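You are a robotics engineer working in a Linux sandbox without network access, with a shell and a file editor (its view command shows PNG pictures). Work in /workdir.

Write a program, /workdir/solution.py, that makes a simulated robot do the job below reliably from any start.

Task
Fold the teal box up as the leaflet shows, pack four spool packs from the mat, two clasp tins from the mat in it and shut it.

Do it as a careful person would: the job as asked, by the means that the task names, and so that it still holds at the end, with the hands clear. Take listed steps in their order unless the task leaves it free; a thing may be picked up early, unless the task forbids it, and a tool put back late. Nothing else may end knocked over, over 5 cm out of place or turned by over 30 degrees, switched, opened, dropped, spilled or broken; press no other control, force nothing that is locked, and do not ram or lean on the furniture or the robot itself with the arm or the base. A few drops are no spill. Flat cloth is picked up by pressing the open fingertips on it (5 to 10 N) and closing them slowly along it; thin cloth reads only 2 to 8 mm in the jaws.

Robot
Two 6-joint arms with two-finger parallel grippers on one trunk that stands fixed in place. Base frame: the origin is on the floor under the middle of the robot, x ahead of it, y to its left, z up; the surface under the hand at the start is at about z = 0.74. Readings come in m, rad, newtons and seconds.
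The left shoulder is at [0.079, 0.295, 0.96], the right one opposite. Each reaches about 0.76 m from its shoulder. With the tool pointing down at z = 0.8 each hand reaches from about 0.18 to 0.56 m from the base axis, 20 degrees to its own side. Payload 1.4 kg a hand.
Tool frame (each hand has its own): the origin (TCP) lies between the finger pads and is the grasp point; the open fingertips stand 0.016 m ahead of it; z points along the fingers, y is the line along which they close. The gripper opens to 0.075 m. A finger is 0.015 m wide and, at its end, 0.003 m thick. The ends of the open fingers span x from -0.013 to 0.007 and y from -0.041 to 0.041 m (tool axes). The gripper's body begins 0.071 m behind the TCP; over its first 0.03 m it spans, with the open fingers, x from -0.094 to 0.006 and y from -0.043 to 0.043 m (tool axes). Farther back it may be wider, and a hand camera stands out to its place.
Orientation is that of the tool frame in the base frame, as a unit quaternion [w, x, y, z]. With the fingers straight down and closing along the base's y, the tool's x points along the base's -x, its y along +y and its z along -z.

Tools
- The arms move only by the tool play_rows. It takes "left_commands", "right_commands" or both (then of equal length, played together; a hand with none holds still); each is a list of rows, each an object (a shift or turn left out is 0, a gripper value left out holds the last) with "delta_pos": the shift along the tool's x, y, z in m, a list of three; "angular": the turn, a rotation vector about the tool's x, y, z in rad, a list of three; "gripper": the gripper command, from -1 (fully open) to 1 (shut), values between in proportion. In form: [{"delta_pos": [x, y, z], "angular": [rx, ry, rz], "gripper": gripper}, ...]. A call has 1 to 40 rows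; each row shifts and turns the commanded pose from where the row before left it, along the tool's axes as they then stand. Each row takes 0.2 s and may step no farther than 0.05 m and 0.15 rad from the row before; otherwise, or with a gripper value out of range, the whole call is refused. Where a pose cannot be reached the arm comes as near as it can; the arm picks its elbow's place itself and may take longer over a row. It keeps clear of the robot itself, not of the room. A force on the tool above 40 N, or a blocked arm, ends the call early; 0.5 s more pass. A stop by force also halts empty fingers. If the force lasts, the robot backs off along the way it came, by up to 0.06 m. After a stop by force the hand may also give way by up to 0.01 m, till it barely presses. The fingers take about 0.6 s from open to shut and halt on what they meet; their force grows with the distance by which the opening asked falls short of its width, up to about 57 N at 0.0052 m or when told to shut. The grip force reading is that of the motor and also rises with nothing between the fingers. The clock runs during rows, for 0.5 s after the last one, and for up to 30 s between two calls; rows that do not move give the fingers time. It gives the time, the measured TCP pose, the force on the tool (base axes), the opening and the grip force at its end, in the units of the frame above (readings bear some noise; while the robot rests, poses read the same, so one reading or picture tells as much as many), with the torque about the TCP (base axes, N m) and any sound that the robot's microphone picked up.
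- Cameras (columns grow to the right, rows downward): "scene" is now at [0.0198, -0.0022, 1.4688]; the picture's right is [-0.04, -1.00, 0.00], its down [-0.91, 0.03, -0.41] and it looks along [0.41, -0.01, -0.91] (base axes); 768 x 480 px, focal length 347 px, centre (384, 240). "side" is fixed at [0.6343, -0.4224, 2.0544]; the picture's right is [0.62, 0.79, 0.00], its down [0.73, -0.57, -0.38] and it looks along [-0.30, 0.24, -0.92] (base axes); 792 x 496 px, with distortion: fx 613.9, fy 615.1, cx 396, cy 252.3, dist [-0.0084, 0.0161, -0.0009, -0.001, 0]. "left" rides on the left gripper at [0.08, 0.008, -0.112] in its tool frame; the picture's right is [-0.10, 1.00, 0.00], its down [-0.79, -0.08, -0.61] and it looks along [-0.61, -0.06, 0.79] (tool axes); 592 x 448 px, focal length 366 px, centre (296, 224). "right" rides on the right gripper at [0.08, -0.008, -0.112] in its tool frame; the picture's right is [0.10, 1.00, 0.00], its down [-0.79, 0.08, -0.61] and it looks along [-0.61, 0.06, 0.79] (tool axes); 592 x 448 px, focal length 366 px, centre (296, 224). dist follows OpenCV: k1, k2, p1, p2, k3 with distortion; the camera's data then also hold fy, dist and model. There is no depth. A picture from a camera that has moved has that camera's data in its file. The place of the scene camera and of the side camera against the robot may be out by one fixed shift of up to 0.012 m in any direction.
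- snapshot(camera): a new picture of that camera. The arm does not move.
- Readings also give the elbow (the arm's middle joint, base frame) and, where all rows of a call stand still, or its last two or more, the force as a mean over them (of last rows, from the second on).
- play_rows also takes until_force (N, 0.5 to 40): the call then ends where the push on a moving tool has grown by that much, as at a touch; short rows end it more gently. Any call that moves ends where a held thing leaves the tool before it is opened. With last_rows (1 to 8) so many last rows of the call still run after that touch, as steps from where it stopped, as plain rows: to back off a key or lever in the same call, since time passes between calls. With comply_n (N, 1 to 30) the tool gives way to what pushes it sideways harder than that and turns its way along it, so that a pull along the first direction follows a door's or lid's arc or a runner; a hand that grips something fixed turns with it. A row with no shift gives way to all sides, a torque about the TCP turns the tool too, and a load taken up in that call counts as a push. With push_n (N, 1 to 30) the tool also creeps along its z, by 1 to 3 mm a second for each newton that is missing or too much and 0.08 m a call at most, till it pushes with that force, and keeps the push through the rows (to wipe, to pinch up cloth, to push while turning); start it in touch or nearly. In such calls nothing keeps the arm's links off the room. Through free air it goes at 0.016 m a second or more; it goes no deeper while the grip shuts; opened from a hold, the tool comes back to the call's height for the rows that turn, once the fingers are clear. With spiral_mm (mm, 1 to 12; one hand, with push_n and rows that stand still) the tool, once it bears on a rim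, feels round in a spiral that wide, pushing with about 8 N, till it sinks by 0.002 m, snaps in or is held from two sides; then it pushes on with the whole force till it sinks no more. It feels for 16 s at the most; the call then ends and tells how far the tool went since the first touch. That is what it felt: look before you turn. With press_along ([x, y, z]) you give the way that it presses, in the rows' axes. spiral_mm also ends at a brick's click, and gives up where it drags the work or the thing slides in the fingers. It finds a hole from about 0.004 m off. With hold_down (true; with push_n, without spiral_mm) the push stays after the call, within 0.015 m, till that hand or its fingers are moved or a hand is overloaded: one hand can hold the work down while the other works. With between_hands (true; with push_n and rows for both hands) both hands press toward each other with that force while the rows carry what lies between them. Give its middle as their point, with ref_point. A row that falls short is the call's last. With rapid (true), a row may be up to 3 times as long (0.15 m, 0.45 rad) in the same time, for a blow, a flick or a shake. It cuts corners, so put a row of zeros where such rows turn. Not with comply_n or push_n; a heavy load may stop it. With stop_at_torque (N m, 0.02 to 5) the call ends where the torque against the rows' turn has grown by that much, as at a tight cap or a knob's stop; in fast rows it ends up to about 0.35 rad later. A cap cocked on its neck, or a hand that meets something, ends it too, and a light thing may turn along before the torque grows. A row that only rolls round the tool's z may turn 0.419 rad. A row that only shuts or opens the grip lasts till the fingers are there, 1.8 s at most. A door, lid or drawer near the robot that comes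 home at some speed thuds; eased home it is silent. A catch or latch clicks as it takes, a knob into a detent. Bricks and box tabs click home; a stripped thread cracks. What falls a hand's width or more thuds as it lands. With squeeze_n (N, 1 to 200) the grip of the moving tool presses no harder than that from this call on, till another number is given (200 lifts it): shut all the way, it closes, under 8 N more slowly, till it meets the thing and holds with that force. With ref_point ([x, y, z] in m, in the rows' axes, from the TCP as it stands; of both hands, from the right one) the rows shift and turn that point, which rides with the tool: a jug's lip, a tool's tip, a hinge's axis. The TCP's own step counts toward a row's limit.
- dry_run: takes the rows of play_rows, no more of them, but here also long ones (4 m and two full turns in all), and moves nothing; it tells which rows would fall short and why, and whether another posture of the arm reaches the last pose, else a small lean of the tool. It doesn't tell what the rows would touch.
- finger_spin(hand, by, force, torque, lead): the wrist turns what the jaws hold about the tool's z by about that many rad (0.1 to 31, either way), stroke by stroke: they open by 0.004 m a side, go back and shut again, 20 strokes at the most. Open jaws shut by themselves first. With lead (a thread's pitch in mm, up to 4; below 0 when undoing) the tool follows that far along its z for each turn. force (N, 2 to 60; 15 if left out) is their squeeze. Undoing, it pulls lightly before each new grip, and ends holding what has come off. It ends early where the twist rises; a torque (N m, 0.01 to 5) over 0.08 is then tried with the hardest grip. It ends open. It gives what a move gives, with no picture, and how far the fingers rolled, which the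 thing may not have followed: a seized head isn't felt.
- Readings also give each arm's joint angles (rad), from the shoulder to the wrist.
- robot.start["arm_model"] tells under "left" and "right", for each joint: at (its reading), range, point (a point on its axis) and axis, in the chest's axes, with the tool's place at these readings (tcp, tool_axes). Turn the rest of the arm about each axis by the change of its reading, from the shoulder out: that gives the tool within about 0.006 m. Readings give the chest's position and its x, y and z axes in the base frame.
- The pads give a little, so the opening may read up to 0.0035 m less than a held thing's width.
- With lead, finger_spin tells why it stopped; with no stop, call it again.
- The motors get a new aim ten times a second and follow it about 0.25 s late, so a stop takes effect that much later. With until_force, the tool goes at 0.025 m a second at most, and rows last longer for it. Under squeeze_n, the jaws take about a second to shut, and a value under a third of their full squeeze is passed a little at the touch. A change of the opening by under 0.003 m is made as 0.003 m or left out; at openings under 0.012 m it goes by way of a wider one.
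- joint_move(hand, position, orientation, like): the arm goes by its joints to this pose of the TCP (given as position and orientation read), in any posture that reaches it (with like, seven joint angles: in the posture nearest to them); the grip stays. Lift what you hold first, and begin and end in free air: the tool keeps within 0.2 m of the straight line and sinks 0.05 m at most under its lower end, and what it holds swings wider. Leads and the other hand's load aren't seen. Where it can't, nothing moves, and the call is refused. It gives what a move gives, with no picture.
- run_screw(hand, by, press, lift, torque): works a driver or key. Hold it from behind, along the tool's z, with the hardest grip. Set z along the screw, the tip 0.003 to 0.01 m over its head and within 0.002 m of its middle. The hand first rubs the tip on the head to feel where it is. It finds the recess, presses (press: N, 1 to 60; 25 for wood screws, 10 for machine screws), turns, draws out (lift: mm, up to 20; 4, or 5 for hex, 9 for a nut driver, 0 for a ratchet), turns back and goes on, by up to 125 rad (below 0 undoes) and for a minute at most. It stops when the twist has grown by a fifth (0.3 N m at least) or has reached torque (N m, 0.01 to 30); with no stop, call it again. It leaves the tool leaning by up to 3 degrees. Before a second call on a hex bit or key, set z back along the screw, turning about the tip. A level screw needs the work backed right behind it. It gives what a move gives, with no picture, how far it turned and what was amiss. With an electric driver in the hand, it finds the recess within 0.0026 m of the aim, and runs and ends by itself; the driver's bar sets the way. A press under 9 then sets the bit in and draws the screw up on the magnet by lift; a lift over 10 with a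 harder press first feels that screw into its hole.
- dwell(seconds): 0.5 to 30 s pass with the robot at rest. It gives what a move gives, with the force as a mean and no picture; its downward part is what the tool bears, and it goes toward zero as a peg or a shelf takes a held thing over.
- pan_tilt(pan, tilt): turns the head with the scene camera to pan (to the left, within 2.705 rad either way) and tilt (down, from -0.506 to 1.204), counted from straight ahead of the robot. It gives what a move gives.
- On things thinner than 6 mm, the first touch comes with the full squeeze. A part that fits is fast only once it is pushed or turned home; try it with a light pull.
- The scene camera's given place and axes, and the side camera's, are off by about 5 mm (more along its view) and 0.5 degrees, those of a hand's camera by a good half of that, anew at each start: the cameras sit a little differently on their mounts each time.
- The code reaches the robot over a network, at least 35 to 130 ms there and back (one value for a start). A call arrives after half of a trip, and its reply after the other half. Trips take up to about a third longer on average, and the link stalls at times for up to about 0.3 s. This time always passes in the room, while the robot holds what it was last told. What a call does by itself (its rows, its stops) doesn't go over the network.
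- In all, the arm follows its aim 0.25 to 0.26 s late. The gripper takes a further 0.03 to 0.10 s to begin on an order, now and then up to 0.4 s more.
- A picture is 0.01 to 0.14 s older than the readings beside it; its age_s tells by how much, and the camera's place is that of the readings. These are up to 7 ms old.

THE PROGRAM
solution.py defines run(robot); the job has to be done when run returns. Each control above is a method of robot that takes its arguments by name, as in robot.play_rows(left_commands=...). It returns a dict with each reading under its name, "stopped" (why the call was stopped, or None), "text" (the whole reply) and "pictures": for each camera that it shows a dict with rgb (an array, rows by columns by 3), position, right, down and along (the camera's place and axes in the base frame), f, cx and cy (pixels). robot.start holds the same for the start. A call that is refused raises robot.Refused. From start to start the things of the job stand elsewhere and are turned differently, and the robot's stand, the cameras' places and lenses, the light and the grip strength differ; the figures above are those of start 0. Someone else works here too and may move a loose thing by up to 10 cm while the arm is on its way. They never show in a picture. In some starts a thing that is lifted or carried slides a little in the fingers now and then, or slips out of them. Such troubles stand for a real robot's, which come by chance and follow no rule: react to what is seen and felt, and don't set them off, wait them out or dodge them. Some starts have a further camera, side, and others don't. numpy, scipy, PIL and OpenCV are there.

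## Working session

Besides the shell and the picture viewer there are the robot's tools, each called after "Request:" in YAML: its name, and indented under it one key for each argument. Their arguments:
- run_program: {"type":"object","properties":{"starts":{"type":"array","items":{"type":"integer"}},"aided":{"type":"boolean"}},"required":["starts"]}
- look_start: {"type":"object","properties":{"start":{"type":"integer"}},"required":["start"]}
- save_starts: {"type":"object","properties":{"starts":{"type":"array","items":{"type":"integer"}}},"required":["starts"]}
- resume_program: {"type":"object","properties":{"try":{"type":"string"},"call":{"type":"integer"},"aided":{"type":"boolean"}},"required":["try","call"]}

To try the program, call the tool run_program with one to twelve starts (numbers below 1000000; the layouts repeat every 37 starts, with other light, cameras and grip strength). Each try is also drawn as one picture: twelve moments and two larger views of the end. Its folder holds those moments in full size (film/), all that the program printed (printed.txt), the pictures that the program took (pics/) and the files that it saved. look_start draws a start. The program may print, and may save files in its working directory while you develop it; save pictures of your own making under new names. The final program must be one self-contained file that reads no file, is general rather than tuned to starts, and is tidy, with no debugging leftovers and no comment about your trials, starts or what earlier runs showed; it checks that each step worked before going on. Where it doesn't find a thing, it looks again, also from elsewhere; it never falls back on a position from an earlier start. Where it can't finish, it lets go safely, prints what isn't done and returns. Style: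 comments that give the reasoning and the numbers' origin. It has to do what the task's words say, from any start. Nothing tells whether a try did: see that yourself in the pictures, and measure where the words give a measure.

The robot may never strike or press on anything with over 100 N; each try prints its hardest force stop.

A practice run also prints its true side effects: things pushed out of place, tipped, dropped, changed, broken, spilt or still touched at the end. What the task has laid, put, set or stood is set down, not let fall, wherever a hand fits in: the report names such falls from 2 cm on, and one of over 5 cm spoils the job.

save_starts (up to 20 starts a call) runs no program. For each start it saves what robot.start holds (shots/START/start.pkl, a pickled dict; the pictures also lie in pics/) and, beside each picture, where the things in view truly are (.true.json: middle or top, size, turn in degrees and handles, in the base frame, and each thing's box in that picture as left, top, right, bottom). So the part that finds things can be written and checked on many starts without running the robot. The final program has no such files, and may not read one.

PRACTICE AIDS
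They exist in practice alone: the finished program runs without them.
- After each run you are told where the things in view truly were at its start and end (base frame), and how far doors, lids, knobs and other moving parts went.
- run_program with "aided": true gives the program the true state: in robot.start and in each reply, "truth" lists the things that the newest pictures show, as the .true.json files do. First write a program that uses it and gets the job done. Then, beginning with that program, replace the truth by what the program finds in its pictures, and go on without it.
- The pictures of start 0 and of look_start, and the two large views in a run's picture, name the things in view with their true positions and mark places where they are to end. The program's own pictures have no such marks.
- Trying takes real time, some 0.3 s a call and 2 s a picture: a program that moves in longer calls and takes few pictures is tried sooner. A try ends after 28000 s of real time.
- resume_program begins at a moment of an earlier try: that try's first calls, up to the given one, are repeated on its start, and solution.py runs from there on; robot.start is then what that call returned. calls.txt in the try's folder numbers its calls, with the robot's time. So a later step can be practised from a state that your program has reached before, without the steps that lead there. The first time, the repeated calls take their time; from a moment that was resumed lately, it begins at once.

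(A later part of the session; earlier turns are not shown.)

```bash
cd /workdir; cat src/p3* src/p5*
```

```text
# --------------------------------------------------------------------- seeing

def tealness(rgb):
    """About 0.6 on the card's faces, lit or shaded; about 0 on its brown cut edges and on all else."""
    r, g, b = np.moveaxis(rgb.astype(np.float32), -1, 0)
    return (g + b - 2 * r) / (r + g + b + 30)


def disc(radius):
    return cv2.getStructuringElement(cv2.MORPH_ELLIPSE, (2 * radius + 1, 2 * radius + 1))


def in_front(points, near=0.02):
    """The part of a polygon (camera frame) that lies ahead of the camera."""
    if points[:, 2].min() >= near:
        return points
    kept = []
    for a, b in zip(points, np.roll(points, -1, axis=0)):
        if a[2] >= near:
            kept.append(a)
        if (a[2] < near) != (b[2] < near):
            kept.append(a + (b - a) * (near - a[2]) / (b[2] - a[2]))
    return np.array(kept).reshape(-1, 3)


def back_to_front(faces, eye):
    """The order in which to paint panels: one that lies wholly behind another's plane comes first."""
    normals = np.array([n for _, n, _ in faces])
    middles = np.array([corners.mean(axis=0) for corners, _, _ in faces])
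    normals *= np.sign(((eye - middles) * normals).sum(axis=1))[:, None]
    heights = [corners @ normals.T - (middles * normals).sum(axis=1) for corners, _, _ in faces]
    behind = np.array([h.max(axis=0) < BOARD for h in heights])
    ahead = np.array([h.min(axis=0) > -BOARD for h in heights])
    before = (behind & ~ahead) | (ahead & ~behind).T
    waits = (before & ~before.T).astype(float)
    urge, order = waits.sum(axis=0) - 0.1 * np.linalg.norm(middles - eye, axis=1), []
    for _ in faces:
        order.append(urge.argmin())
        urge -= waits[order[-1]]
        urge[order[-1]] = np.inf
    return order


class View:
    """A picture with its camera, reduced to where teal is seen and where that can be told."""

    FINE = 3  # the model is drawn this much finer than the picture, for sub-pixel edges

    def __init__(self, picture, place=None, axes=None, shrink=1):
        self.rgb = cv2.resize(picture['rgb'], None, fx=1 / shrink, fy=1 / shrink, interpolation=cv2.INTER_AREA)
        self.f, self.centre = picture['f'] / shrink, np.array([picture['cx'], picture['cy']]) / shrink - 0.5
        self.place = np.array(picture['position']) if place is None else place
        given = np.array([picture['right'], picture['down'], picture['along']]).T
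        self.axes = Rotation.from_matrix(given).as_matrix() if axes is None else axes
        teal = tealness(self.rgb)
        full = np.median(teal[teal > 0.3]) if (teal > 0.3).sum() > 200 else 0.6
        self.teal = np.clip(teal / (0.8 * full), 0, 1)
        # Broad dark patches may be fingers in front of the card: they tell nothing.
        dark = ((self.rgb.max(axis=2) < 90) & (self.teal < 0.5)).astype(np.uint8)
        self.known = 1 - cv2.dilate(cv2.morphologyEx(dark, cv2.MORPH_OPEN, disc(3)), disc(2)).astype(np.float32)
        self.window = np.array([[0, 0], self.teal.shape[::-1]])

    def pixels(self, points):
        seen = (points - self.place) @ self.axes
        return self.centre + self.f * seen[..., :2] / np.maximum(seen[..., 2:], 0.01)

    def on_level(self, pixels, height=0):
        """Where the rays through pixels meet the level at a height over the table."""
        slopes = (np.asarray(pixels) - self.centre) / self.f
        rays = slopes @ self.axes[:, :2].T + self.axes[:, 2]
        return self.place + rays * (TABLE + height - self.place[2]) / np.minimum(rays[..., 2:], -1e-3)

    def from_above(self, image, xs, ys, height=0):
        """The image as a map of a level: rows go with xs, columns with ys."""
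        grid = np.stack(np.broadcast_arrays(xs[:, None], ys, TABLE + height), axis=-1)
        where = self.pixels(grid).astype(np.float32)
        return cv2.remap(image, where[..., 0], where[..., 1], cv2.INTER_LINEAR)

    def hide_balls(self, centres, radii):
        depths = (centres - self.place) @ self.axes[:, 2]
        for pixel, radius, depth in zip(self.pixels(centres), radii, depths):
            if depth > 0.05 and abs(pixel).max() < 3000:
                cv2.circle(self.known, pixel.astype(int).tolist(), int(self.f * radius / depth * 1.2) + 2, 0, -1)

    def hide_polygon(self, corners):
        seen = in_front((corners - self.place) @ self.axes)
        if len(seen):
            cv2.fillPoly(self.known, [(self.centre + self.f * seen[:, :2] / seen[:, 2:]).astype(np.int32)], 0)

    def fill_holes(self):
        """Count all as teal that has teal round it; the card's cut edges are bridged."""
        card = cv2.morphologyEx((self.teal > 0.5).astype(np.uint8), cv2.MORPH_CLOSE, disc(2))
        outlines = cv2.findContours(card, cv2.RETR_EXTERNAL, cv2.CHAIN_APPROX_SIMPLE)[0]
        holes = cv2.drawContours(card.copy(), outlines, -1, 1, cv2.FILLED) - card
        self.teal[cv2.dilate(holes, disc(2)) > 0] = 1

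    def crop_to(self, points, border):
        """Compare only round these points, in a window whose sides divide by 8."""
        pixels, size = self.pixels(points), np.array(self.teal.shape[::-1]) // 8
        low = np.clip((pixels.min(axis=0) - border) // 8, 0, size - 1).astype(int)
        self.window = 8 * np.array([low, np.clip((pixels.max(axis=0) + border) // 8 + 1, low + 1, size)], int)

    def part(self, image):
        (x0, y0), (x1, y1) = self.window
        return image[y0:y1, x0:x1]

    def draw(self, faces):
        """The box as this camera would see it: 1 on its faces, 0 on cut edges and elsewhere."""
        size = self.window[1] - self.window[0]
        canvas = np.zeros(size[::-1] * self.FINE, np.uint8)
        origin = (self.centre - self.window[0] + 0.5) * self.FINE - 0.5

        def paint(polygon, value):
            polygon = in_front(polygon)
            if len(polygon):
                pixels = origin + self.f * self.FINE * polygon[:, :2] / polygon[:, 2:]
                cv2.fillConvexPoly(canvas, (pixels * 16).round().astype(np.int32), value, cv2.LINE_8, 4)

        for k in back_to_front(faces, self.place):
            corners, normal, cut = faces[k]
            corners, half = (corners - self.place) @ self.axes, normal @ self.axes * BOARD / 2
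            half = -half if half @ corners[0] > 0 else half
            paint(corners - half, 255)
            for a, b in zip(corners[cut], np.roll(corners, -1, axis=0)[cut]):
                facing = cross(b - a, half)
                if (facing @ a) * (facing @ (a - corners.mean(axis=0))) < 0:
                    paint(np.array([a - half, b - half, b + half, a + half]), 0)
            paint(corners + half, 255)
        return cv2.resize(canvas, size.tolist(), interpolation=cv2.INTER_AREA).astype(np.float32) / 255

    def mismatch(self, faces, cell):
        """Drawing less picture, blurred over cells of that many pixels."""
        miss = (self.draw(faces) - self.part(self.teal)) * self.part(self.known)
        miss = cv2.resize(miss, None, fx=1 / cell, fy=1 / cell, interpolation=cv2.INTER_AREA)
        return cv2.GaussianBlur(miss, (0, 0), 0.8).ravel()

    def overlap(self, state):
        """The share of the model's faces that is seen teal, and their area in pixels."""
        drawn = self.draw(box_faces(state)) * self.part(self.known)
        return (drawn * self.part(self.teal)).sum() / (drawn.sum() + 1), drawn.sum()


def descend(misfit, pixel, spread, cells):
    """Gauss-Newton from coarse to fine for small changes of some values.

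    misfit(changes, cell) gives the residuals, pixel the change of each value that moves its
    edges by about a pixel, spread how far it is expected to be off. Gives changes and their
    information matrix; 0.5 is the residuals' noise, allowing for their being blurred together.
    """
    x, prior = np.zeros(len(pixel)), np.diag(1 / np.square(spread))
    for cell in cells:
        J = np.array([(misfit(x + step, cell) - misfit(x - step, cell)) / (2 * step.sum())
                      for step in np.diag(pixel) * cell * 0.6]).T / 0.5
        information = J.T @ J + prior
        step = np.linalg.solve(information, J.T @ misfit(x, cell) / 0.5 + prior @ x)
        x -= step / max(1, abs(step / pixel).max() / (3 * cell))
    return x, information


def fit_box(view, state, spreads, cells=(4, 4, 2, 2, 1, 1)):
    """The state with the named values fitted to the picture."""
    names = list(spreads)
    scale = np.linalg.norm(frame_of(state).origin - view.place) / view.f  # m per pixel
    reach = {'yaw': 0.2, 'back wall': 0.15, 'lid': 0.15, 'front wall': 0.08}  # from the axis to the farthest edge
    pixel = np.array([scale if name in 'xy' else np.degrees(scale / reach.get(name, 0.05)) for name in names])

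    def changed(changes):
        return {**state, **{name: state[name] + change for name, change in zip(names, changes)}}

    changes, _ = descend(lambda changes, cell: view.mismatch(box_faces(changed(changes)), cell),
                         pixel, list(spreads.values()), cells)
    return changed(changes)


def misfit_of(view, state, cell=1):
    return np.square(view.mismatch(box_faces(state), cell)).sum()


def refit_box(view, state, before, loose):
    """Fit the place and the loose panels' angles.

    before: the earlier angles of the panels that were worked on; they may be anywhere, so they are scanned.
    """
    view.crop_to(frame_of(state).place(box_points(state)), 56)
    place, expected, guesses = {'x': 0.03, 'y': 0.03, 'yaw': 10}, state, [state]

    def doubt(fit):
        """A panel looks much alike on both sides of where it faces the camera.
        Most likely a stroke has worked; failing that, it has done nothing."""
        return misfit_of(view, fit, 2) + sum(min((fit[name] - expected[name]) ** 2, (fit[name] - angle) ** 2 + 42 ** 2)
                                             for name, angle in before.items()) / 15 ** 2

    # Panels in a chain hide and carry one another, so they are scanned together.
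    scans = [[{name: angle} for angle in range(-18 if 'ear' in name else 0, 121, 6)]
             for name in before if name not in ('wall top', 'inner wall', 'back wall', 'lid')]
    if 'wall top' in before:
        scans.append([{'front wall': a, 'wall top': min(b, 85), 'inner wall': max(0, b - 85)}
                      for a in range(0, 75, 9) for b in range(0, 130, 10)] + [{'front wall': 90, **TUCKED}])
    if 'lid' in before:
        scans.insert(0, [{'back wall': a, 'lid': b} for a in range(0, 91, 9) for b in range(0, 91, 9) if b < a + 30])
        # The lid changes the whole outline, so the place is sought with it in several positions.
        guesses += [{**state, 'back wall': a, 'lid': b, 'flap': 30} for a, b in ((0, 0), (40, 10), (50, 52), (70, 65))]
    state = min((fit_box(view, guess, place, (8, 8, 8, 4, 4)) for guess in guesses), key=doubt)
    for _ in range(2):
        for scan in scans:
            state = min([state] + [{**state, **angles} for angles in scan], key=doubt)
        state = fit_box(view, state, {**place, **{name: 12 for name in ('back wall', 'lid') if name in before}}, (4, 2))
    # Seen from above, a flat panel's angle hardly shows; it is left alone unless it was worked on.
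    spreads = {name: 12 if name in before else 4 for name in loose if name in before or abs(state[name]) > 5}
    if state['front wall'] > STANDING:  # then the inner wall hardly shows, but it can only be down
        state, spreads = {**state, **TUCKED}, {name: spread for name, spread in spreads.items() if name not in TUCKED}
    return fit_box(view, state, {**place, **spreads}, (2, 2, 1, 1))


def fit_camera(view, state, cells=(8, 8, 8, 4, 4, 2, 2, 1, 1, 1), spread=(0.06, 0.02)):
    """Move the view's camera till the known box fits; gives the information on (turn, shift)."""
    faces, place, axes = box_faces(state), view.place, view.axes
    depth = place[2] - TABLE

    def misfit(changes, cell):
        view.axes, view.place = axes @ spin(changes[:3]), place + changes[3:]
        return view.mismatch(faces, cell)

    changes, information = descend(misfit, np.repeat([1, depth], 3) / view.f, np.repeat(spread, 3), cells)
    misfit(changes, 8)
    return information


def search_box(view, state, yaws):
    """Find the box anew, folded as in state: lay it on the largest teal patch at each of these turns."""
    patches = cv2.morphologyEx(((view.teal > 0.5) * view.known).astype(np.uint8), cv2.MORPH_CLOSE, disc(1))
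    count, _, stats, centres = cv2.connectedComponentsWithStats(patches)
    if count < 2:
        return None
    middle = view.on_level(centres[1 + stats[1:, cv2.CC_STAT_AREA].argmax()])
    view.crop_to(middle + 0.4 * np.array([X, -X, Y, -Y]), 0)
    offset, tries = box_points(state).mean(axis=0), []
    for yaw in yaws:
        x, y, _ = middle - turn(UP, yaw) @ offset
        tries.append(fit_box(view, {**state, 'x': x, 'y': y, 'yaw': yaw}, {'x': 0.1, 'y': 0.1, 'yaw': 30}, (8, 8, 8)))
    return fit_box(view, min(tries, key=lambda found: misfit_of(view, found, 4)), {'x': 0.1, 'y': 0.1, 'yaw': 30})



# ---------------------------------------------------------------------- bench

ORDER = [(PACK, 4), (TIN, 2)]
HEAD_PANS, HEAD_TILT = (-0.15, 0.25, -0.55), 1.08  # the first one shows the table between both shoulders
# What to expect of an arm's errors (task: 2 to 6 degrees, some mm); the shoulder always hangs a little.
USUAL_ERRORS = np.r_[0, -0.02, np.zeros(13)]
ERROR_SPREAD = np.repeat([0.06, 0.02, 0.01, 0.004], [6, 3, 3, 3])
REPEAT_SPREAD = np.repeat([0.003, 0.0009], 3)  # play and friction leave this much (rad, m) of a pose to chance


def hand_in_space(aim):
    balls = hand_balls(aim.gap)
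    return aim.p + balls[:, :3] @ aim.R.T, balls[:, 3]


class Bench:
    """The table and what is on it, as the pictures have shown it, and the arms' ways over it."""

    def __init__(self, robot):
        self.robot, self.rig = robot, Rig(robot)
        self.arms = self.rig.arms
        self.eye = np.zeros(3), np.eye(3)  # the head camera's shift and turn from where it is said to be
        self.box, self.items, self.packed = None, [], []
        self.loose = HINGED  # the panels whose angles may still change
        self.misses = []  # the steps that did not work, and how they were tried
        self.edge = self.leaflet = self.mat = self.pan = None

    # Pictures

    def picture(self, camera):
        return self.robot.snapshot(camera=camera)['pictures'][camera]

    def turn_head(self, pan):
        self.rig.take(self.robot.pan_tilt(pan=pan, tilt=HEAD_TILT))

    def head_view(self):
        view = View(self.picture('scene'))
        view.place, view.axes = view.place + self.eye[0], view.axes @ self.eye[1]
        for side, arm in self.arms.items():
            view.hide_balls(*arm_balls(side, arm.true_angles(arm.q), arm.opening))
            view.hide_balls(*hand_in_space(arm.pose()))
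            view.hide_balls(np.linspace(*forward(side, arm.q)[2][1:3], 7), np.full(7, 0.045))
        return self.hide_others(view)

    def hand_view(self, arm, picture, q, shrink=1):
        view = View(picture, *arm.lens_at(q), shrink)
        p, R = arm.tips_at(q)[:2]
        outline = np.array([(-0.006, 0.006), (0.012, 0.006), (0.045, -0.075), (-0.006, -0.075)])
        for s in (-1, 1):
            view.hide_polygon(p + np.c_[np.full(4, 0.012), s * (outline[:, 0] + arm.opening / 2), outline[:, 1]] @ R.T)
        view.known[int(0.72 * len(view.known)):] = 0  # the gripper's rail
        return self.hide_others(view)

    def hide_others(self, view):
        """The leaflet's drawings are teal too, and packed items cover the card."""
        if self.leaflet is not None:
            foot, right, left = self.leaflet
            view.hide_polygon(np.array([(foot + 0.12 * up, y, TABLE + up) for y, up in (
                (right, 0.012), (left, 0.012), (left, 0.4), (right, 0.4))]))
        if self.packed:
            view.fill_holes()
        return view

    # The first look

    def survey(self):
        self.rig.swing({side: [PARKED[side]] for side in SIDES})
        for self.pan in HEAD_PANS:
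            self.turn_head(self.pan)
            view = self.head_view()
            self.box = search_box(view, dict.fromkeys(HINGED, 0), range(-180, 180, 30))
            if self.box and view.overlap(self.box)[0] > 0.8:
                break
        else:
            raise GiveUp('the flat blank is not to be seen')
        place, axes = view.place, view.axes
        view.crop_to(frame_of(self.box).place(box_points(self.box)), 8)
        fit_camera(view, self.box, (2, 2, 1, 1, 1), (0.009, 0.007))
        self.eye = view.place - place, axes.T @ view.axes
        self.find_furniture(view)
        self.find_items(view)
        self.find_mat(view)

    def find_furniture(self, view):
        x, y = self.box['x'], self.box['y']
        # The table's edge runs along y: it is the first step in colour that most columns share.
        xs = np.arange(x - 0.05, 0.17, -0.002)
        top = cv2.GaussianBlur(view.from_above(view.rgb, xs, y + np.arange(-0.38, 0.38, 0.002)).astype(float), (0, 0), 1)
        steps = np.median(abs(top[4:] - top[:-4]).sum(axis=2), axis=1)
        self.edge = xs[3:][np.argmax(np.r_[steps, 99] > 40)]
        # The leaflet's foot is 0.033 nearer than its lowest drawings seem to lie on the table.
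        count, labels, stats, _ = cv2.connectedComponentsWithStats((view.teal > 0.5).astype(np.uint8))
        areas = stats[1:, cv2.CC_STAT_AREA]
        drawings = [view.on_level(np.argwhere(labels == k + 1)[:, ::-1])
                    for k in range(count - 1) if 40 < areas[k] < areas.max() / 4]
        lowest = sorted((d for d in drawings if d[:, 0].min() > x + 0.15), key=lambda d: d[:, 0].min())[:3]
        if lowest:
            points = np.vstack(lowest)
            self.leaflet = points[:, 0].min() - 0.033, points[:, 1].min() - 0.06, points[:, 1].max() + 0.09

    def find_mat(self, view):
        """It lies under the items, whose rows run along it."""
        if len(self.items) > 3:
            places = np.array([item[1:3] for item in self.items])
            along = np.linalg.svd(places - places.mean(axis=0))[2][0]
            mat = Item(DARK_MAT, *places.mean(axis=0), bearing(along) + 90, 0)
            self.mat = pinpoint(view, pinpoint(view, mat, 0.04)[0], 0.012)[0]

    def find_items(self, view):
        """The items that are not yet in the box."""
        far = self.leaflet[0] + 0.06 if self.leaflet else 0.8
        xs, ys = np.arange(self.edge, far, 0.004), np.arange(min(self.box['y'], 0) - 0.1, 0.45, 0.004)
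        self.items, taken = [], list(map(self.on_table, self.packed))
        for kind, count in ORDER:
            count -= sum(item.kind is kind for item in self.packed)
            self.items += find(view, kind, count, xs, ys, self.foot_at, taken + self.items) if count else []

    def on_table(self, item):
        """An item of the box's frame in the base frame."""
        x, y, _ = frame_of(self.box).place((item.x, item.y, 0))
        return item._replace(x=x, y=y, yaw=item.yaw + self.box['yaw'])

    def in_box(self, item):
        x, y, _ = frame_of(self.box).local((item.x, item.y, TABLE))
        return item._replace(x=x, y=y, yaw=item.yaw - self.box['yaw'])

    # Room

    def from_mat(self, points):
        if self.mat is None:
            return np.ones(points.shape[:-1])
        return (abs(Frame(*self.mat[1:4]).local(points)[..., :2]) - MAT_HALF).max(axis=-1)

    def from_base(self, points):
        return (abs(frame_of(self.box).local(points)[..., :2]) - (SIDE_HINGE, FRONT_HINGE)).max(axis=-1)

    def foot_at(self, x, y):
        point = np.array([x, y, TABLE])
        return MAT if self.from_mat(point) < 0 else BOARD if self.from_base(point) < 0 else 0

    def footing(self, points):
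        """How far points are from leaving the bare table."""
        return np.minimum(points[..., 0] - self.edge, self.from_mat(points))

    def room(self, points, but=None):
        """Distance from the robot's body, the leaflet and the loose items."""
        (x, y, z), room = np.moveaxis(points, -1, 0), from_body(points)
        if self.leaflet:
            foot, right, left = self.leaflet
            room = np.minimum(room, np.maximum(foot + 0.12 * (z - TABLE) - x, np.maximum(right - y, y - left)))
        for item in self.items:
            if item is not but:
                room = np.minimum(room, from_item(item, points))
        return room

    # Moving through free air

    def travel(self, side, q, gap=None, states=(), wanted=0.02):
        """Swing an arm to a posture, by way of higher ones if the straight way is not clear."""
        arm, other = self.arms[side], self.arms[SIDES[side == 'left']]
        card = cKDTree(np.vstack([frame_of(state).place(box_points(state)) for state in (self.box, *states)]))
        others = [arm_balls(other.side, posture, other.opening) for posture in (other.q_sent, other.true_angles(other.q))]
        span = max(arm.gap, gap or 0)

        def clearance(posture):
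            centres, radii = hand_in_space(arm.tips_at(posture)._replace(gap=span))
            room = np.minimum(self.room(centres), np.minimum(card.query(centres)[0], centres[:, 2] - TABLE))
            return min((room - radii).min(), body_room(side, posture, hull(span)),
                       *(apart(arm_balls(side, posture, span), balls) for balls in others))

        def vias(posture):
            p, R = arm.tips_at(posture)[:2]
            inward = (SHOULDER[side] - p) * (1, 1, 0)
            higher = [arm.rough(p + UP * up + inward * back, R) for up, back in ((0.05, 0), (0.1, 0.1), (0.17, 0.2))]
            tucked = np.r_[posture[0], -0.25, 0.05, 1.4, 0, posture[5]]
            return [[]] + [[via] for via in higher if joint_slack(via) > 0] + [[tucked]]

        def length(route):
            return np.linalg.norm(np.diff([arm.q_wanted] + route, axis=0) * (3, 3, 3, 1, 1, 0.5), axis=1).sum()

        def least(route):
            return min(clearance(between) for a, b in zip([arm.q_wanted] + route, route)
                       for between in np.linspace(a, b, int(abs(b - a).max() / 0.07) + 3)[1:])

        wanted = min(wanted, clearance(arm.q_wanted) - 0.002, clearance(q) - 0.002)
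        tried = []
        for route in sorted((a + b + [q] for a, b in product(vias(arm.q_wanted), vias(q))), key=length):
            tried.append((least(route), route))
            if tried[-1][0] >= wanted:
                break
        self.rig.swing({side: max(tried, key=lambda pair: pair[0])[1]}, gap)

    def park(self, states=()):
        """The hand that is nearer to its own side goes first."""
        for side in sorted(SIDES, key=lambda side: abs(self.arms[side].q[0] - PARKED[side][0])):
            for _ in range(3):
                if abs(self.arms[side].q_wanted - PARKED[side]).max() > 0.01:
                    try:
                        self.travel(side, PARKED[side], states=states, wanted=0.03)
                        self.rig.sync(side)
                    except Setback:
                        self.back_off()

    def back_off(self, wider=0.055):
        """After a stroke went wrong: let go, so widely that no card which springs back hooks
        on a finger, and draw the fingers out the way they point."""
        for side, arm in self.arms.items():
            p, R = arm.pose()[:2]
            if p[2] < TABLE + 0.2:
                arm.settle()
                arm.gap = arm.opening
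                for aim in (Aim(p, R, min(WIDE, arm.opening + wider)), Aim(p - R[:, 2] * 0.04 + UP * 0.01, R),
                            Aim(p - R[:, 2] * 0.05 + UP * 0.06, R)):
                    try:
                        self.rig.go({side: [aim]}, squeeze_n=200)
                    except Setback:
                        continue

    # Keeping track of the box

    def look(self, expected=None):
        """Park and fit the box anew; expected: the angles that the last stroke was to leave."""
        before, self.box = self.box, {**self.box, **(expected or {})}
        moved = {name: before[name] for name in expected or () if name in self.loose}
        self.park([before])
        for pan in (self.pan, *HEAD_PANS):
            if pan != self.pan:
                self.turn_head(pan)
            view = self.head_view()
            state = refit_box(view, self.box, moved, self.loose)
            if view.overlap(state)[0] < 0.85:
                found = search_box(view, state, state['yaw'] + np.array([-40, -20, 0, 20, 40]))
                found = refit_box(view, found or state, {name: before[name] for name in self.loose}, self.loose)
                state = min(state, found, key=lambda fit: misfit_of(view, fit))
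            if pan != self.pan:
                self.turn_head(self.pan)
            share, area = view.overlap(state)
            if share > 0.7 and area > 2000:  # even when shut, the box covers three times as many pixels
                self.box = state
                self.find_items(view)
                return view
        raise GiveUp('the box is not to be seen')

    def fix_panels(self, angles):
        """These panels are done with; the others and the box's place are told better with them known."""
        self.box, self.loose = {**self.box, **angles}, [name for name in self.loose if name not in angles]

    def box_shift(self):
        """How far the box is from where it was, seen past the arms."""
        view = self.head_view()
        view.crop_to(frame_of(self.box).place(box_points(self.box)), 48)
        found = fit_box(view, self.box, {'x': 0.03, 'y': 0.03, 'yaw': 10}, (8, 8, 8, 4, 4, 2, 2))
        return np.hypot(found['x'] - self.box['x'], found['y'] - self.box['y'])

    # Calibration

    def sighting_postures(self, arm, count):
        """Postures, as unlike as may be, from which the hand camera sees many corners of the blank."""
        chance, n = np.random.default_rng(0), 8000
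        p = np.c_[chance.uniform(0.25, 0.6, n), self.box['y'] + chance.uniform(-0.3, 0.5, n),
                  TABLE + chance.uniform(0.075, 0.15, n)]
        R = (Rotation.from_rotvec(chance.uniform(-0.75, 0.75, (n, 3)) * (1, 1, 0))
             * Rotation.from_rotvec(chance.uniform(-np.pi, np.pi, (n, 1)) * UP)).as_matrix() @ upright(-X)
        q, balls = arm.rough(p, R), hand_balls(0)
        centres = p[:, None] + balls[:, :3] @ R.transpose(0, 2, 1)
        # As yet the hand may be 0.03 from where it is thought to be.
        free = (np.minimum(self.room(centres) - 0.035, centres[..., 2] - TABLE - 0.065) - balls[:, 3]).min(axis=1) > 0
        corners = frame_of(self.box).place(np.vstack([np.pad(panel.outline[panel.cut], ((0, 0), (0, 1)))
                                                      for panel in PANELS.values()]))
        seen = (corners - (p + R @ (LENS_PLACE[arm.side] - UP * TIP))[:, None]) @ (R @ LENS_AXES[arm.side])
        across, down = (seen[..., k] / np.maximum(seen[..., 2], 0.001) for k in (0, 1))
        in_view = ((abs(across) < 0.75) & (down > -0.56) & (down < np.minimum(0.2, 0.8 * abs(across) - 0.2))
                   & (seen[..., 2] < 0.45)).sum(axis=1) * (free & (joint_slack(q) > 0.15))
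        q, weights = q[in_view >= min(14, in_view.max() * 0.7)], np.array([2, 2, 2, 1, 1, 0.7])
        chosen = [q[np.linalg.norm(q[:, 4:], axis=1).argmin()]]
        while len(chosen) < count:
            chosen.append(q[cdist(q * weights, np.array(chosen) * weights).min(axis=1).argmax()])
        for k in range(1, count):  # on to the nearest each time
            chosen[k:] = sorted(chosen[k:], key=lambda posture: abs(posture - chosen[k - 1]).max())
        return chosen

    def calibrate(self, arm):
        """Fit the arm's errors to where its camera is found to be, over the flat blank."""
        def sight(q, picture, cells):
            view = self.hand_view(arm, picture, q, shrink=2)
            view.crop_to(frame_of(self.box).place(box_points(self.box)), 40)
            spread = np.linalg.inv(fit_camera(view, self.box, cells)) + np.diag(REPEAT_SPREAD ** 2)
            return q, view.place, view.axes, np.linalg.cholesky(np.linalg.inv(spread)).T

        def misses(errors):
            return np.array([weight @ np.r_[rotvec(lens[1].T @ axes), place - lens[0]]
                             for q, place, axes, weight in sightings for lens in [arm.lens_at(q, errors)]])

        def residuals(errors):
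            miss = misses(errors)
            damping = (1 + np.square(miss).sum(axis=1, keepdims=True) / 20) ** 0.35  # a bad fit counts less
            return np.r_[(miss / damping).ravel(), (errors - USUAL_ERRORS) / ERROR_SPREAD]

        def update():
            arm.errors = least_squares(residuals, arm.errors, x_scale=ERROR_SPREAD, max_nfev=15).x

        shots, sightings = [], []
        for q in self.sighting_postures(arm, 16):
            try:
                self.travel(arm.side, q, gap=0, wanted=0.045)
            except Setback:
                self.back_off()
                continue
            shots.append((arm.links(), self.picture(arm.side)))
            sightings.append(sight(*shots[-1], (8, 8, 8, 8, 4, 4, 2)))
            update()
        if len(shots) < 10:
            return False
        sightings = [sight(*shot, (4, 2, 2, 1, 1)) for shot in shots]
        update()
        self.park()
        return np.median(np.linalg.norm(misses(arm.errors), axis=1)) < 8
```

```bash
cd /workdir; cat src/p6* src/p9*
```

```text
# ------------------------------------------------------------------- planning

# A step is a stroke for one or two hands, written in the box's frame. ways lists for each hand how
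# it may stand to the work, casts which arms may take the parts, leaves the state it is to leave.
Step = namedtuple('Step', 'name stroke ways casts leaves')
# cost: how much less a way is liked; flip: which way along a hinge the camera points.
Way = namedtuple('Way', 'cost flip lean spot', defaults=(1, 0, None))
Choice = namedtuple('Choice', 'score margin pose cast ways')
EITHER_HAND, EITHER_WAY_ROUND = [('right',), ('left',)], [('right', 'left'), ('left', 'right')]


class Understudy:
    """Stands in for a hand while a stroke is planned: it notes each aim and always gets there."""

    def __init__(self, way, cast, script):
        self.way, self.cast, self.script, self.aim = way, cast, script, None

    def come(self, aim):
        self.go([aim])

    def go(self, aims, partner=None, **_):
        if partner:
            self.cast[self is self.cast[0]].go([partner])
        for aim in aims:
            self.aim = aim._replace(gap=self.aim.gap) if aim.gap is None else aim
            self.script.append([hand.aim for hand in self.cast])

    def leave(self):
        self.aim = None

    def pose(self):
        return self.aim

    def load(self):
        return 0

    def relax(self):
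        pass

    def clicks(self):
        return 2


class Hand:
    """A hand at work on the box; its aims and poses are in the box's frame."""

    def __init__(self, bench, side, way, cast, wary):
        self.bench, self.arm, self.way, self.cast, self.wary = bench, bench.arms[side], way, cast, wary
        self.frame, self.aim, self.worked = frame_of(bench.box), None, False

    def come(self, aim):
        self.bench.travel(self.arm.side, self.arm.solve(self.frame.outward(aim)), aim.gap)
        self.bench.rig.sync(self.arm.side)
        first, self.aim = not any(hand.aim for hand in self.cast), aim
        if first and self.wary and self.bench.box_shift() > 0.012:
            raise Setback('the box seems to have been moved')

    def go(self, aims, partner=None, **options):
        """partner: an aim for the other hand, reached at the same time."""
        self.worked = True
        moves = {self: aims, self.cast[self is self.cast[0]]: [partner]} if partner else {self: aims}
        self.bench.rig.go({hand.arm.side: [self.frame.outward(aim) for aim in own] for hand, own in moves.items()},
                          **options)
        for hand, own in moves.items():
            hand.aim = own[-1]

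    def leave(self):
        self.bench.travel(self.arm.side, PARKED[self.arm.side])
        self.aim = None

    def pose(self):
        return self.frame.inward(self.arm.pose())

    def load(self):
        """The upward force as read, with the joints' friction."""
        return self.arm.force[2]

    def relax(self):
        """End a squeeze: the next opening counts from where the jaws are."""
        self.arm.gap = self.arm.opening

    def clicks(self):
        return self.bench.rig.heard.count('click')


def rehearse(stroke, ways):
    """The stroke as a list of moments, each with the aim of every hand (None while it is parked)."""
    cast, script = [], []
    cast += [Understudy(way, cast, script) for way in ways]
    stroke(*cast)
    return script


def key_moments(script):
    def differ(a, b):
        if a is None or b is None:
            return a is not b
        return np.linalg.norm(a.p - b.p) > 0.012 or abs(a.R - b.R).max() > 0.1 or abs(a.push - b.push).max() > 4

    keys = [0]
    for k, moment in enumerate(script):
        if any(map(differ, moment, script[keys[-1]])):
            keys.append(k)
    return keys


def placed(points, poses):
    """Points of the box's frame in the base frame, for an array of box poses (x, y, yaw)."""
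    turns = Rotation.from_rotvec(np.radians(poses[:, 2:]) * UP).as_matrix()
    return np.c_[poses[:, :2], np.full(len(poses), TABLE)][:, None] + points @ turns.transpose(0, 2, 1), turns


# A margin of 1 is ample: 0.12 rad to the joints' limits, 0.015 m of room, 0.02 m to the table's edge.

def rate_hand(bench, arm, aims, poses):
    """For each pose of the box: the hand's margin, and a cost if its springs are too soft for a push."""
    aims = list({id(aim): aim for aim in aims if aim}.values())
    p, turns = placed(np.array([aim.p for aim in aims]), poses)
    q = arm.rough(p, turns[:, None] @ np.array([aim.R for aim in aims]))
    margins, costs = joint_slack(q).min(axis=1) / 0.12, np.zeros(len(poses))
    within = margins > 0
    if within.any():
        hulls = np.array([hull(aim.gap) for aim in aims])
        balls = placed(np.vstack([aim.p + own[:, :3] @ aim.R.T for aim, own in zip(aims, hulls)]), poses[within])[0]
        room = (bench.room(balls) - hulls[..., 3].ravel()).min(axis=1)
        margins[within] = np.minimum(margins[within], room / 0.015)
        # A hand that touches down or presses needs the table under it, for a hard push under each fingertip.
        feet = [tip for aim in aims for s in ((-0.5, 0.5) if aim.push[2] < -6 else (0,))
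                for tip in [aim.p + aim.R[:, 1] * aim.gap * s] if tip[2] < 0.005 or aim.push[2] < -2.5]
        if feet:
            footing = bench.footing(placed(np.array(feet), poses[within])[0]).min(axis=1)
            margins[within] = np.minimum(margins[within], footing / 0.02)
    within, hard = margins > 0, [k for k, aim in enumerate(aims) if np.linalg.norm(aim.push[:3]) > 2]
    if within.any():
        q = q[within]
        if hard:
            pushes = np.array([aims[k].push for k in hard]).reshape(-1, 3) @ turns[within].transpose(0, 2, 1)
            windup, share = strain(arm.side, q[:, hard] + arm.errors[:6], pushes.reshape(-1, len(hard), 6))
            costs[within] = np.clip(1.5 * (share.max(axis=1) - 0.9), 0, 0.8)
            q[:, hard] += windup
        margins[within] = np.minimum(margins[within], body_room(arm.side, q, hulls).min(axis=1) / 0.01)
    return margins, costs


def box_margins(bench, poses):
    """The box has to lie on the table, clear of the robot, the mat, the items and the leaflet."""
    points = box_points(bench.box)
    corners = cv2.convexHull(points[:, :2].astype(np.float32))[:, 0]
    rim = surface_grid(corners, 0.03)
    rim = placed(rim[[cv2.pointPolygonTest(corners, p[:2].tolist(), True) < 0.002 for p in rim]], poses)[0]
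    weight = placed(points.mean(axis=0)[None], poses)[0][:, 0]
    # Its walls are too high to pass under the robot's platform, whose place in the pictures may be 0.012 out.
    room = np.min([bench.room(rim), bench.from_mat(rim), rim[..., 0] - BODY_FRONT - 0.008], axis=0)
    return np.minimum(room.min(axis=1) / 0.015, (weight[:, 0] - bench.edge - 0.035) / 0.02)


def arms_margin(one, other):
    """Of two arms' balls at the same moments; the robot keeps their commanded poses apart."""
    return min([apart(a, b) for own, others in zip(one, other) if own and others for a, b in zip(own, others)],
               default=1) / 0.02


def worth(margin):
    return np.minimum(margin, 1) + 0.15 * np.clip(margin - 1, 0, 1)


def pose_of(state):
    return np.array([state['x'], state['y'], state['yaw']])


def remoteness(poses, pose):
    """A degree of turn counts like 0.003 m."""
    return np.linalg.norm((poses - pose) * (1, 1, 0.003), axis=-1)


class Prospects:
    """How well a step can be done with the box at each of some poses; limits: the box's own margins."""

    def __init__(self, bench, step, poses, limits=9):
        self.bench, self.step, self.poses = bench, step, poses
        usual = [ways[0] for ways in step.ways]
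        keys = key_moments(rehearse(step.stroke, usual))
        self.parts = [[[script[k][role] for k in keys] for way in ways
                       for script in [rehearse(step.stroke, usual[:role] + [way] + usual[role + 1:])]]
                      for role, ways in enumerate(step.ways)]
        # ratings[cast][role][way] holds margins and costs; bounds leave out that the arms may be in each other's way.
        self.ratings, self.bounds = [[] for _ in step.casts], np.full((len(step.casts), len(poses)), np.inf)
        for cast, ratings, bound in zip(step.casts, self.ratings, self.bounds):
            for side, ways, part in zip(cast, step.ways, self.parts):
                rating, useful = np.zeros((len(ways), 2, len(poses))), bound > -1
                for way, aims, own in zip(ways, part, rating) if useful.any() else ():
                    own[:, useful] = rate_hand(bench, bench.arms[side], aims, poses[useful])
                    own[0] = np.minimum(own[0], limits)
                    own[1] += way.cost + self.grudge(side, way) * (not ratings)
                ratings.append(rating)
                merits = np.where(rating[:, 0] > 0, worth(rating[:, 0]) - rating[:, 1], -np.inf)
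                bound[:] = np.minimum(bound, merits.max(axis=0))

    def grudge(self, side, way):
        """Where the step has failed, it is better done another way, and in the end somewhere else."""
        return sum((remoteness(self.poses, miss.pose) < 0.05)
                   * (0.3 if (miss.cast[0], miss.ways[0].flip) == (side, way.flip) else 0.1)
                   for name, miss in self.bench.misses if name == self.step.name)

    def bodies(self, side, aims, pose):
        """The arm's balls at each moment, as commanded and as it truly stands."""
        arm, frame, found = self.bench.arms[side], Frame(*pose), {None: None}
        for aim in aims:
            if aim and id(aim) not in found:
                p, R, gap, push = frame.outward(aim)
                q = arm.rough(p, R)
                found[id(aim)] = [arm_balls(side, q + off, gap) for off in (strain(side, q, push)[0], arm.errors[:6])]
        return [found[aim and id(aim)] for aim in aims]

    def best(self, costs=0):
        """The best pose with cast and ways; costs go with the poses."""
        step, bounds = self.step, self.bounds - costs
        best = Choice(-np.inf, -9, None, None, None)
        for flat in np.argsort(-bounds.ravel())[:60]:
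            c, n = divmod(flat, len(self.poses))
            if bounds[c, n] <= best.score + 0.02:
                break
            cast, pose = step.casts[c], self.poses[n]
            ranked = [sorted(((margin, cost, w) for w, (margin, cost) in enumerate(rating[..., n]) if margin > 0),
                             key=lambda pick: pick[1] - worth(pick[0]))[:count]
                      for rating, count in zip(self.ratings[c], (3, 24))]
            bodies = [{w: self.bodies(side, part[w], pose) for *_, w in own}
                      for side, part, own in zip(cast, self.parts, ranked) if len(cast) > 1]
            for margins, own_costs, chosen in (zip(*picks) for picks in product(*ranked)):
                margin, cost = min(margins), sum(own_costs) + self.bounds[c, n] - bounds[c, n]
                if bodies and worth(margin) - cost > best.score:
                    margin = min(margin, arms_margin(*(own[w] for own, w in zip(bodies, chosen))))
                if margin > 0 and worth(margin) - cost > best.score:
                    best = Choice(worth(margin) - cost, margin, pose, cast, [own[w] for own, w in zip(step.ways, chosen)])
        return best


def destinations(bench):
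    """Poses that the box may be slid to, their margins, whether one slide takes it there,
    and which grips on the box can be held at which of them."""
    here = pose_of(bench.box)
    mover = slide(bench.box, here)
    yaws = np.arange(-64, 65, 8) if mover.name == 'carry' else here[2:]
    poses = np.vstack([here, *product(np.arange(bench.edge + 0.05, 0.6, 0.015), np.arange(-0.44, 0.03, 0.025), yaws)])
    room = box_margins(bench, poses)
    kept = np.r_[True, room[1:] > 0.3]
    poses, room = poses[kept], room[kept]
    # The way there has to be clear, and one grip has to reach both its ends.
    passing = np.min([box_margins(bench, here + (poses - here) * k) for k in (0.3, 0.6)], axis=0)
    grips = np.array([rate_hand(bench, bench.arms[side], [aim for aim, in rehearse(mover.stroke, [way])], poses)[0]
                      for side in SIDES for way in mover.ways[0]])
    direct = (grips[grips[:, 0] > 0.1] > 0.25).any(axis=0) & (passing > min(room[0], 0.2) - 0.1)
    return poses[1:], room[1:], direct[1:], grips[:, 1:] > 0.4


def regrips(grips, reached):
    """How many more slides, each with one grip, it takes from the poses reached to each pose."""
    counts = np.where(reached, 0, 9)
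    for count in (1, 2):
        reached = grips[grips[:, reached].any(axis=1)].any(axis=0)
        counts = np.minimum(counts, np.where(reached, count, 9))
    return counts


def plan(bench, steps, slides):
    """Gives the step to do now and how: one of these, or one that slides the box toward a better place for one.

    slides: how many have just been made in a row; with each, staying is liked better.
    """
    here = pose_of(bench.box)
    staying = sorted(((step, Prospects(bench, step, here[None]).best()) for step in steps),
                     key=lambda pair: -pair[1].score)
    best = staying[0][1]
    if best.score > 0.55 - 0.15 * slides or slides > 7:
        return staying[0]
    poses, room, direct, grips = destinations(bench)
    for step, _ in staying if direct.any() else ():
        prospects = Prospects(bench, step, poses, room + 0.3)
        costs = 0.25 + 0.6 * remoteness(poses, here) + 0.2 * regrips(grips, direct) + abs(poses[:, 2]) / 800
        # A place that serves other steps as well saves a slide.
        good = np.argsort(costs - prospects.bounds.max(axis=0))[:200]
        for other in steps:
            if other is not step:
                costs[good] -= 0.1 * np.clip(Prospects(bench, other, poses[good]).bounds.max(axis=0) / 0.7, 0, 1)
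        best = max(best, prospects.best(costs + 0.05 * slides), key=lambda choice: choice.score)
        if best.score > 0.45:
            break
    if best is not staying[0][1]:
        rest = remoteness(poses, best.pose)
        detours = remoteness(poses, here) + 2 * rest + regrips(grips, rest == 0)
        for pose in poses[direct][np.argsort(detours[direct])[:12]]:
            mover = slide(bench.box, pose)
            choice = Prospects(bench, mover, here[None]).best()
            if choice.cast:
                return mover, choice
    return staying[0]


# -------------------------------------------------------------------- the job

WALLS, WINGS = ([f'{end} {part}' for end in ENDS] for part in ('wall', 'wing'))
EARS = [f'{end} {which} ear' for which in ('front', 'back') for end in ENDS]


def perform(bench, step, choice, wary):
    cast = []
    cast += [Hand(bench, side, way, cast, wary) for side, way in zip(choice.cast, choice.ways)]
    try:
        step.stroke(*cast)
        done = True
    except Setback as setback:
        print(f'{step.name}: {setback}')
        bench.back_off()
        done = False
    bench.look(step.leaves if done or any(hand.worked for hand in cast) else None)
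    return done or any(hand.worked for hand in cast)


def keep_at(bench, due, what):
    """Do the steps that due(state, tries) lists, in any order, till it lists none.

    tries counts for each step how often in a row it has been done to little avail.
    """
    tries, slides, wary = Counter(), 0, True
    for _ in range(80):
        if slides < 2:  # an angle reads a little differently at each place; the box must not go to and fro for that
            steps = due(bench.box, tries)
        if not steps:
            return
        if max(tries.values(), default=0) > 13:
            break
        step, choice = plan(bench, steps, slides)
        if choice.cast is None:
            break
        before = bench.box
        wary = perform(bench, step, choice, wary)
        slides = slides + 1 if step not in steps else 0
        if wary and step in steps:
            gained = sum(bench.box[name] - before[name] for name, angle in step.leaves.items() if angle >= 0)
            tries[step.name] = 0 if gained > 8 and before.get(step.name, 90) < 60 else tries[step.name] + 1
            if gained < 2.5:
                bench.misses.append((step.name, choice))
    raise GiveUp(what)


def calibrate(bench):
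    """Has to be done anew if the blank was moved meanwhile."""
    for arm in bench.arms.values():
        for _ in range(3):
            before = pose_of(bench.box)
            fits = bench.calibrate(arm)
            bench.look()
            if fits and remoteness(pose_of(bench.box), before) < 0.005:
                break
        else:
            raise GiveUp(f'the {arm.side} arm cannot be calibrated')


def raise_sides(bench):
    """They cannot be bent again once the ears are in, and the front only locks if they stand well."""
    keep_at(bench, lambda state, tries: [outer_panel(name, state, tries[name]) for name in WALLS
                                         if state[name] < 83 - 2.5 * tries[name]], 'the side walls are not up')


def fold_ears(bench):
    keep_at(bench, lambda state, tries: [fold_ear(name, state, tries[name]) for name in EARS
                                         if state[name] < 82 - 3 * tries[name]], 'the ears are not folded in')


def lock_front(bench):
    def due(state, tries):
        wall, top = state['front wall'], state['wall top'] + state['inner wall']
        if wall > STANDING:  # it springs back unless a tab has caught; each of the two clicks as it does
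            return [] if bench.rig.heard.count('click') >= 2 or tries['tabs'] > 5 else [seat_front(tries['tabs'])]
        if top < 20 and wall < 20:
            return [crease_wall_top(state)]
        # The tabs only sink home if the wall top has been bent to a right angle before the inner wall is.
        return [tuck_front(state) if wall > 28 and top > 51 - 1.5 * tries['front wall'] else fold_front_over(state)]

    keep_at(bench, due, 'the front wall is not locked')
    bench.fix_panels({**dict.fromkeys([*WALLS, *EARS, 'front wall'], 89.5), **TUCKED})


def crease_lid(bench):
    """The wings and the flap can only be bent while the table backs the lid. The flap comes last,
    as a hand at work on a wing may brush it."""
    def due(state, tries):
        # Under 85 degrees a wing lands on its side wall. In the pictures both seem to lean 2.7 toward the robot.
        wings = [f'{end} wing' for end, s in ENDS.items()
                 if state[end + ' wing'] - 2.7 * s < 86.5 - max(0, tries[end + ' wing'] - 1)]
        return [outer_panel(name, state, tries[name]) for name in wings or ['flap'] * bool(state['flap'] < 52)]

    keep_at(bench, due, 'the wings and the flap are not folded')
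    bench.fix_panels(dict.fromkeys(WINGS, 89))


def raise_back(bench):
    def due(state, tries):
        if state['back wall'] + state['lid'] > 25:
            return []
        return [raise_back_wall(state) if state['flap'] > 45 else outer_panel('flap', state, tries['flap'])]

    keep_at(bench, due, 'the back wall is not up')


def arrived(bench, view, place, laid):
    """An item is seen on its place, or it was laid there, out of sight, and shows nowhere else."""
    kind = place.kind
    own = [item for item in bench.items if item.kind is kind]
    plain = sum(pinpoint(view, item, 0.004)[1] > 1.5 * kind.least for item in own)
    due = sum(other.kind is kind for other in PLACES) - sum(other.kind is kind for other in bench.packed)
    return any(distance(bench.in_box(item), place) < 0.015 for item in own) or laid and plain < due


def pack(bench):
    wary, slides = True, 0
    for _ in range(40):
        if len(bench.packed) == len(PLACES):
            return
        step, choice = plan(bench, [loading()], slides)
        if choice.cast is None:
            break
        slides = 0 if step.name == 'packing' else slides + 1
        if slides:
            perform(bench, step, choice, False)
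            continue
        transfer = Packer(bench).next_transfer()
        if transfer is None:
            bench.misses += [(step.name, choice)] * 3
            bench.look()
            continue
        place, laid = bench.in_box(transfer.end.item), True
        try:
            move_item(bench, transfer, wary)
        except Setback as setback:
            print(f'{place.kind.name}: {setback}')
            bench.back_off(0.02)
            bench.misses.append(('transfer', transfer))
            laid = False
        view = bench.look()
        wary = all(distance(item, transfer.start.item) > 0.005 for item in bench.items)
        if place.foot == BOARD and arrived(bench, view, place, laid):
            bench.packed.append(place)
            bench.find_items(view)
    raise GiveUp(f'only {len(bench.packed)} of the {len(PLACES)} items are packed')


def shut(bench):
    def due(state, tries):
        # The flap's edge meets the front wall at 165 degrees; beyond that it is inside.
        angle = state['back wall'] + state['lid']
        return [shut_lid(state, bench.packed)] if angle < 167 else [press_lid(state)] * bool(angle < 178 - tries['lid'])

    keep_at(bench, due, 'the lid is not shut')


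STAGES = [Bench.survey, calibrate, raise_sides, fold_ears, lock_front, crease_lid, raise_back, pack, shut]


def run(robot):
    bench = Bench(robot)
    try:
        for stage in STAGES:
            stage(bench)
        print('The box is folded, packed and shut.')
    except (GiveUp, Setback, robot.Refused) as reason:
        bench.back_off()
        if bench.box:
            bench.park()
        print(f'Not done: {reason}.')
```

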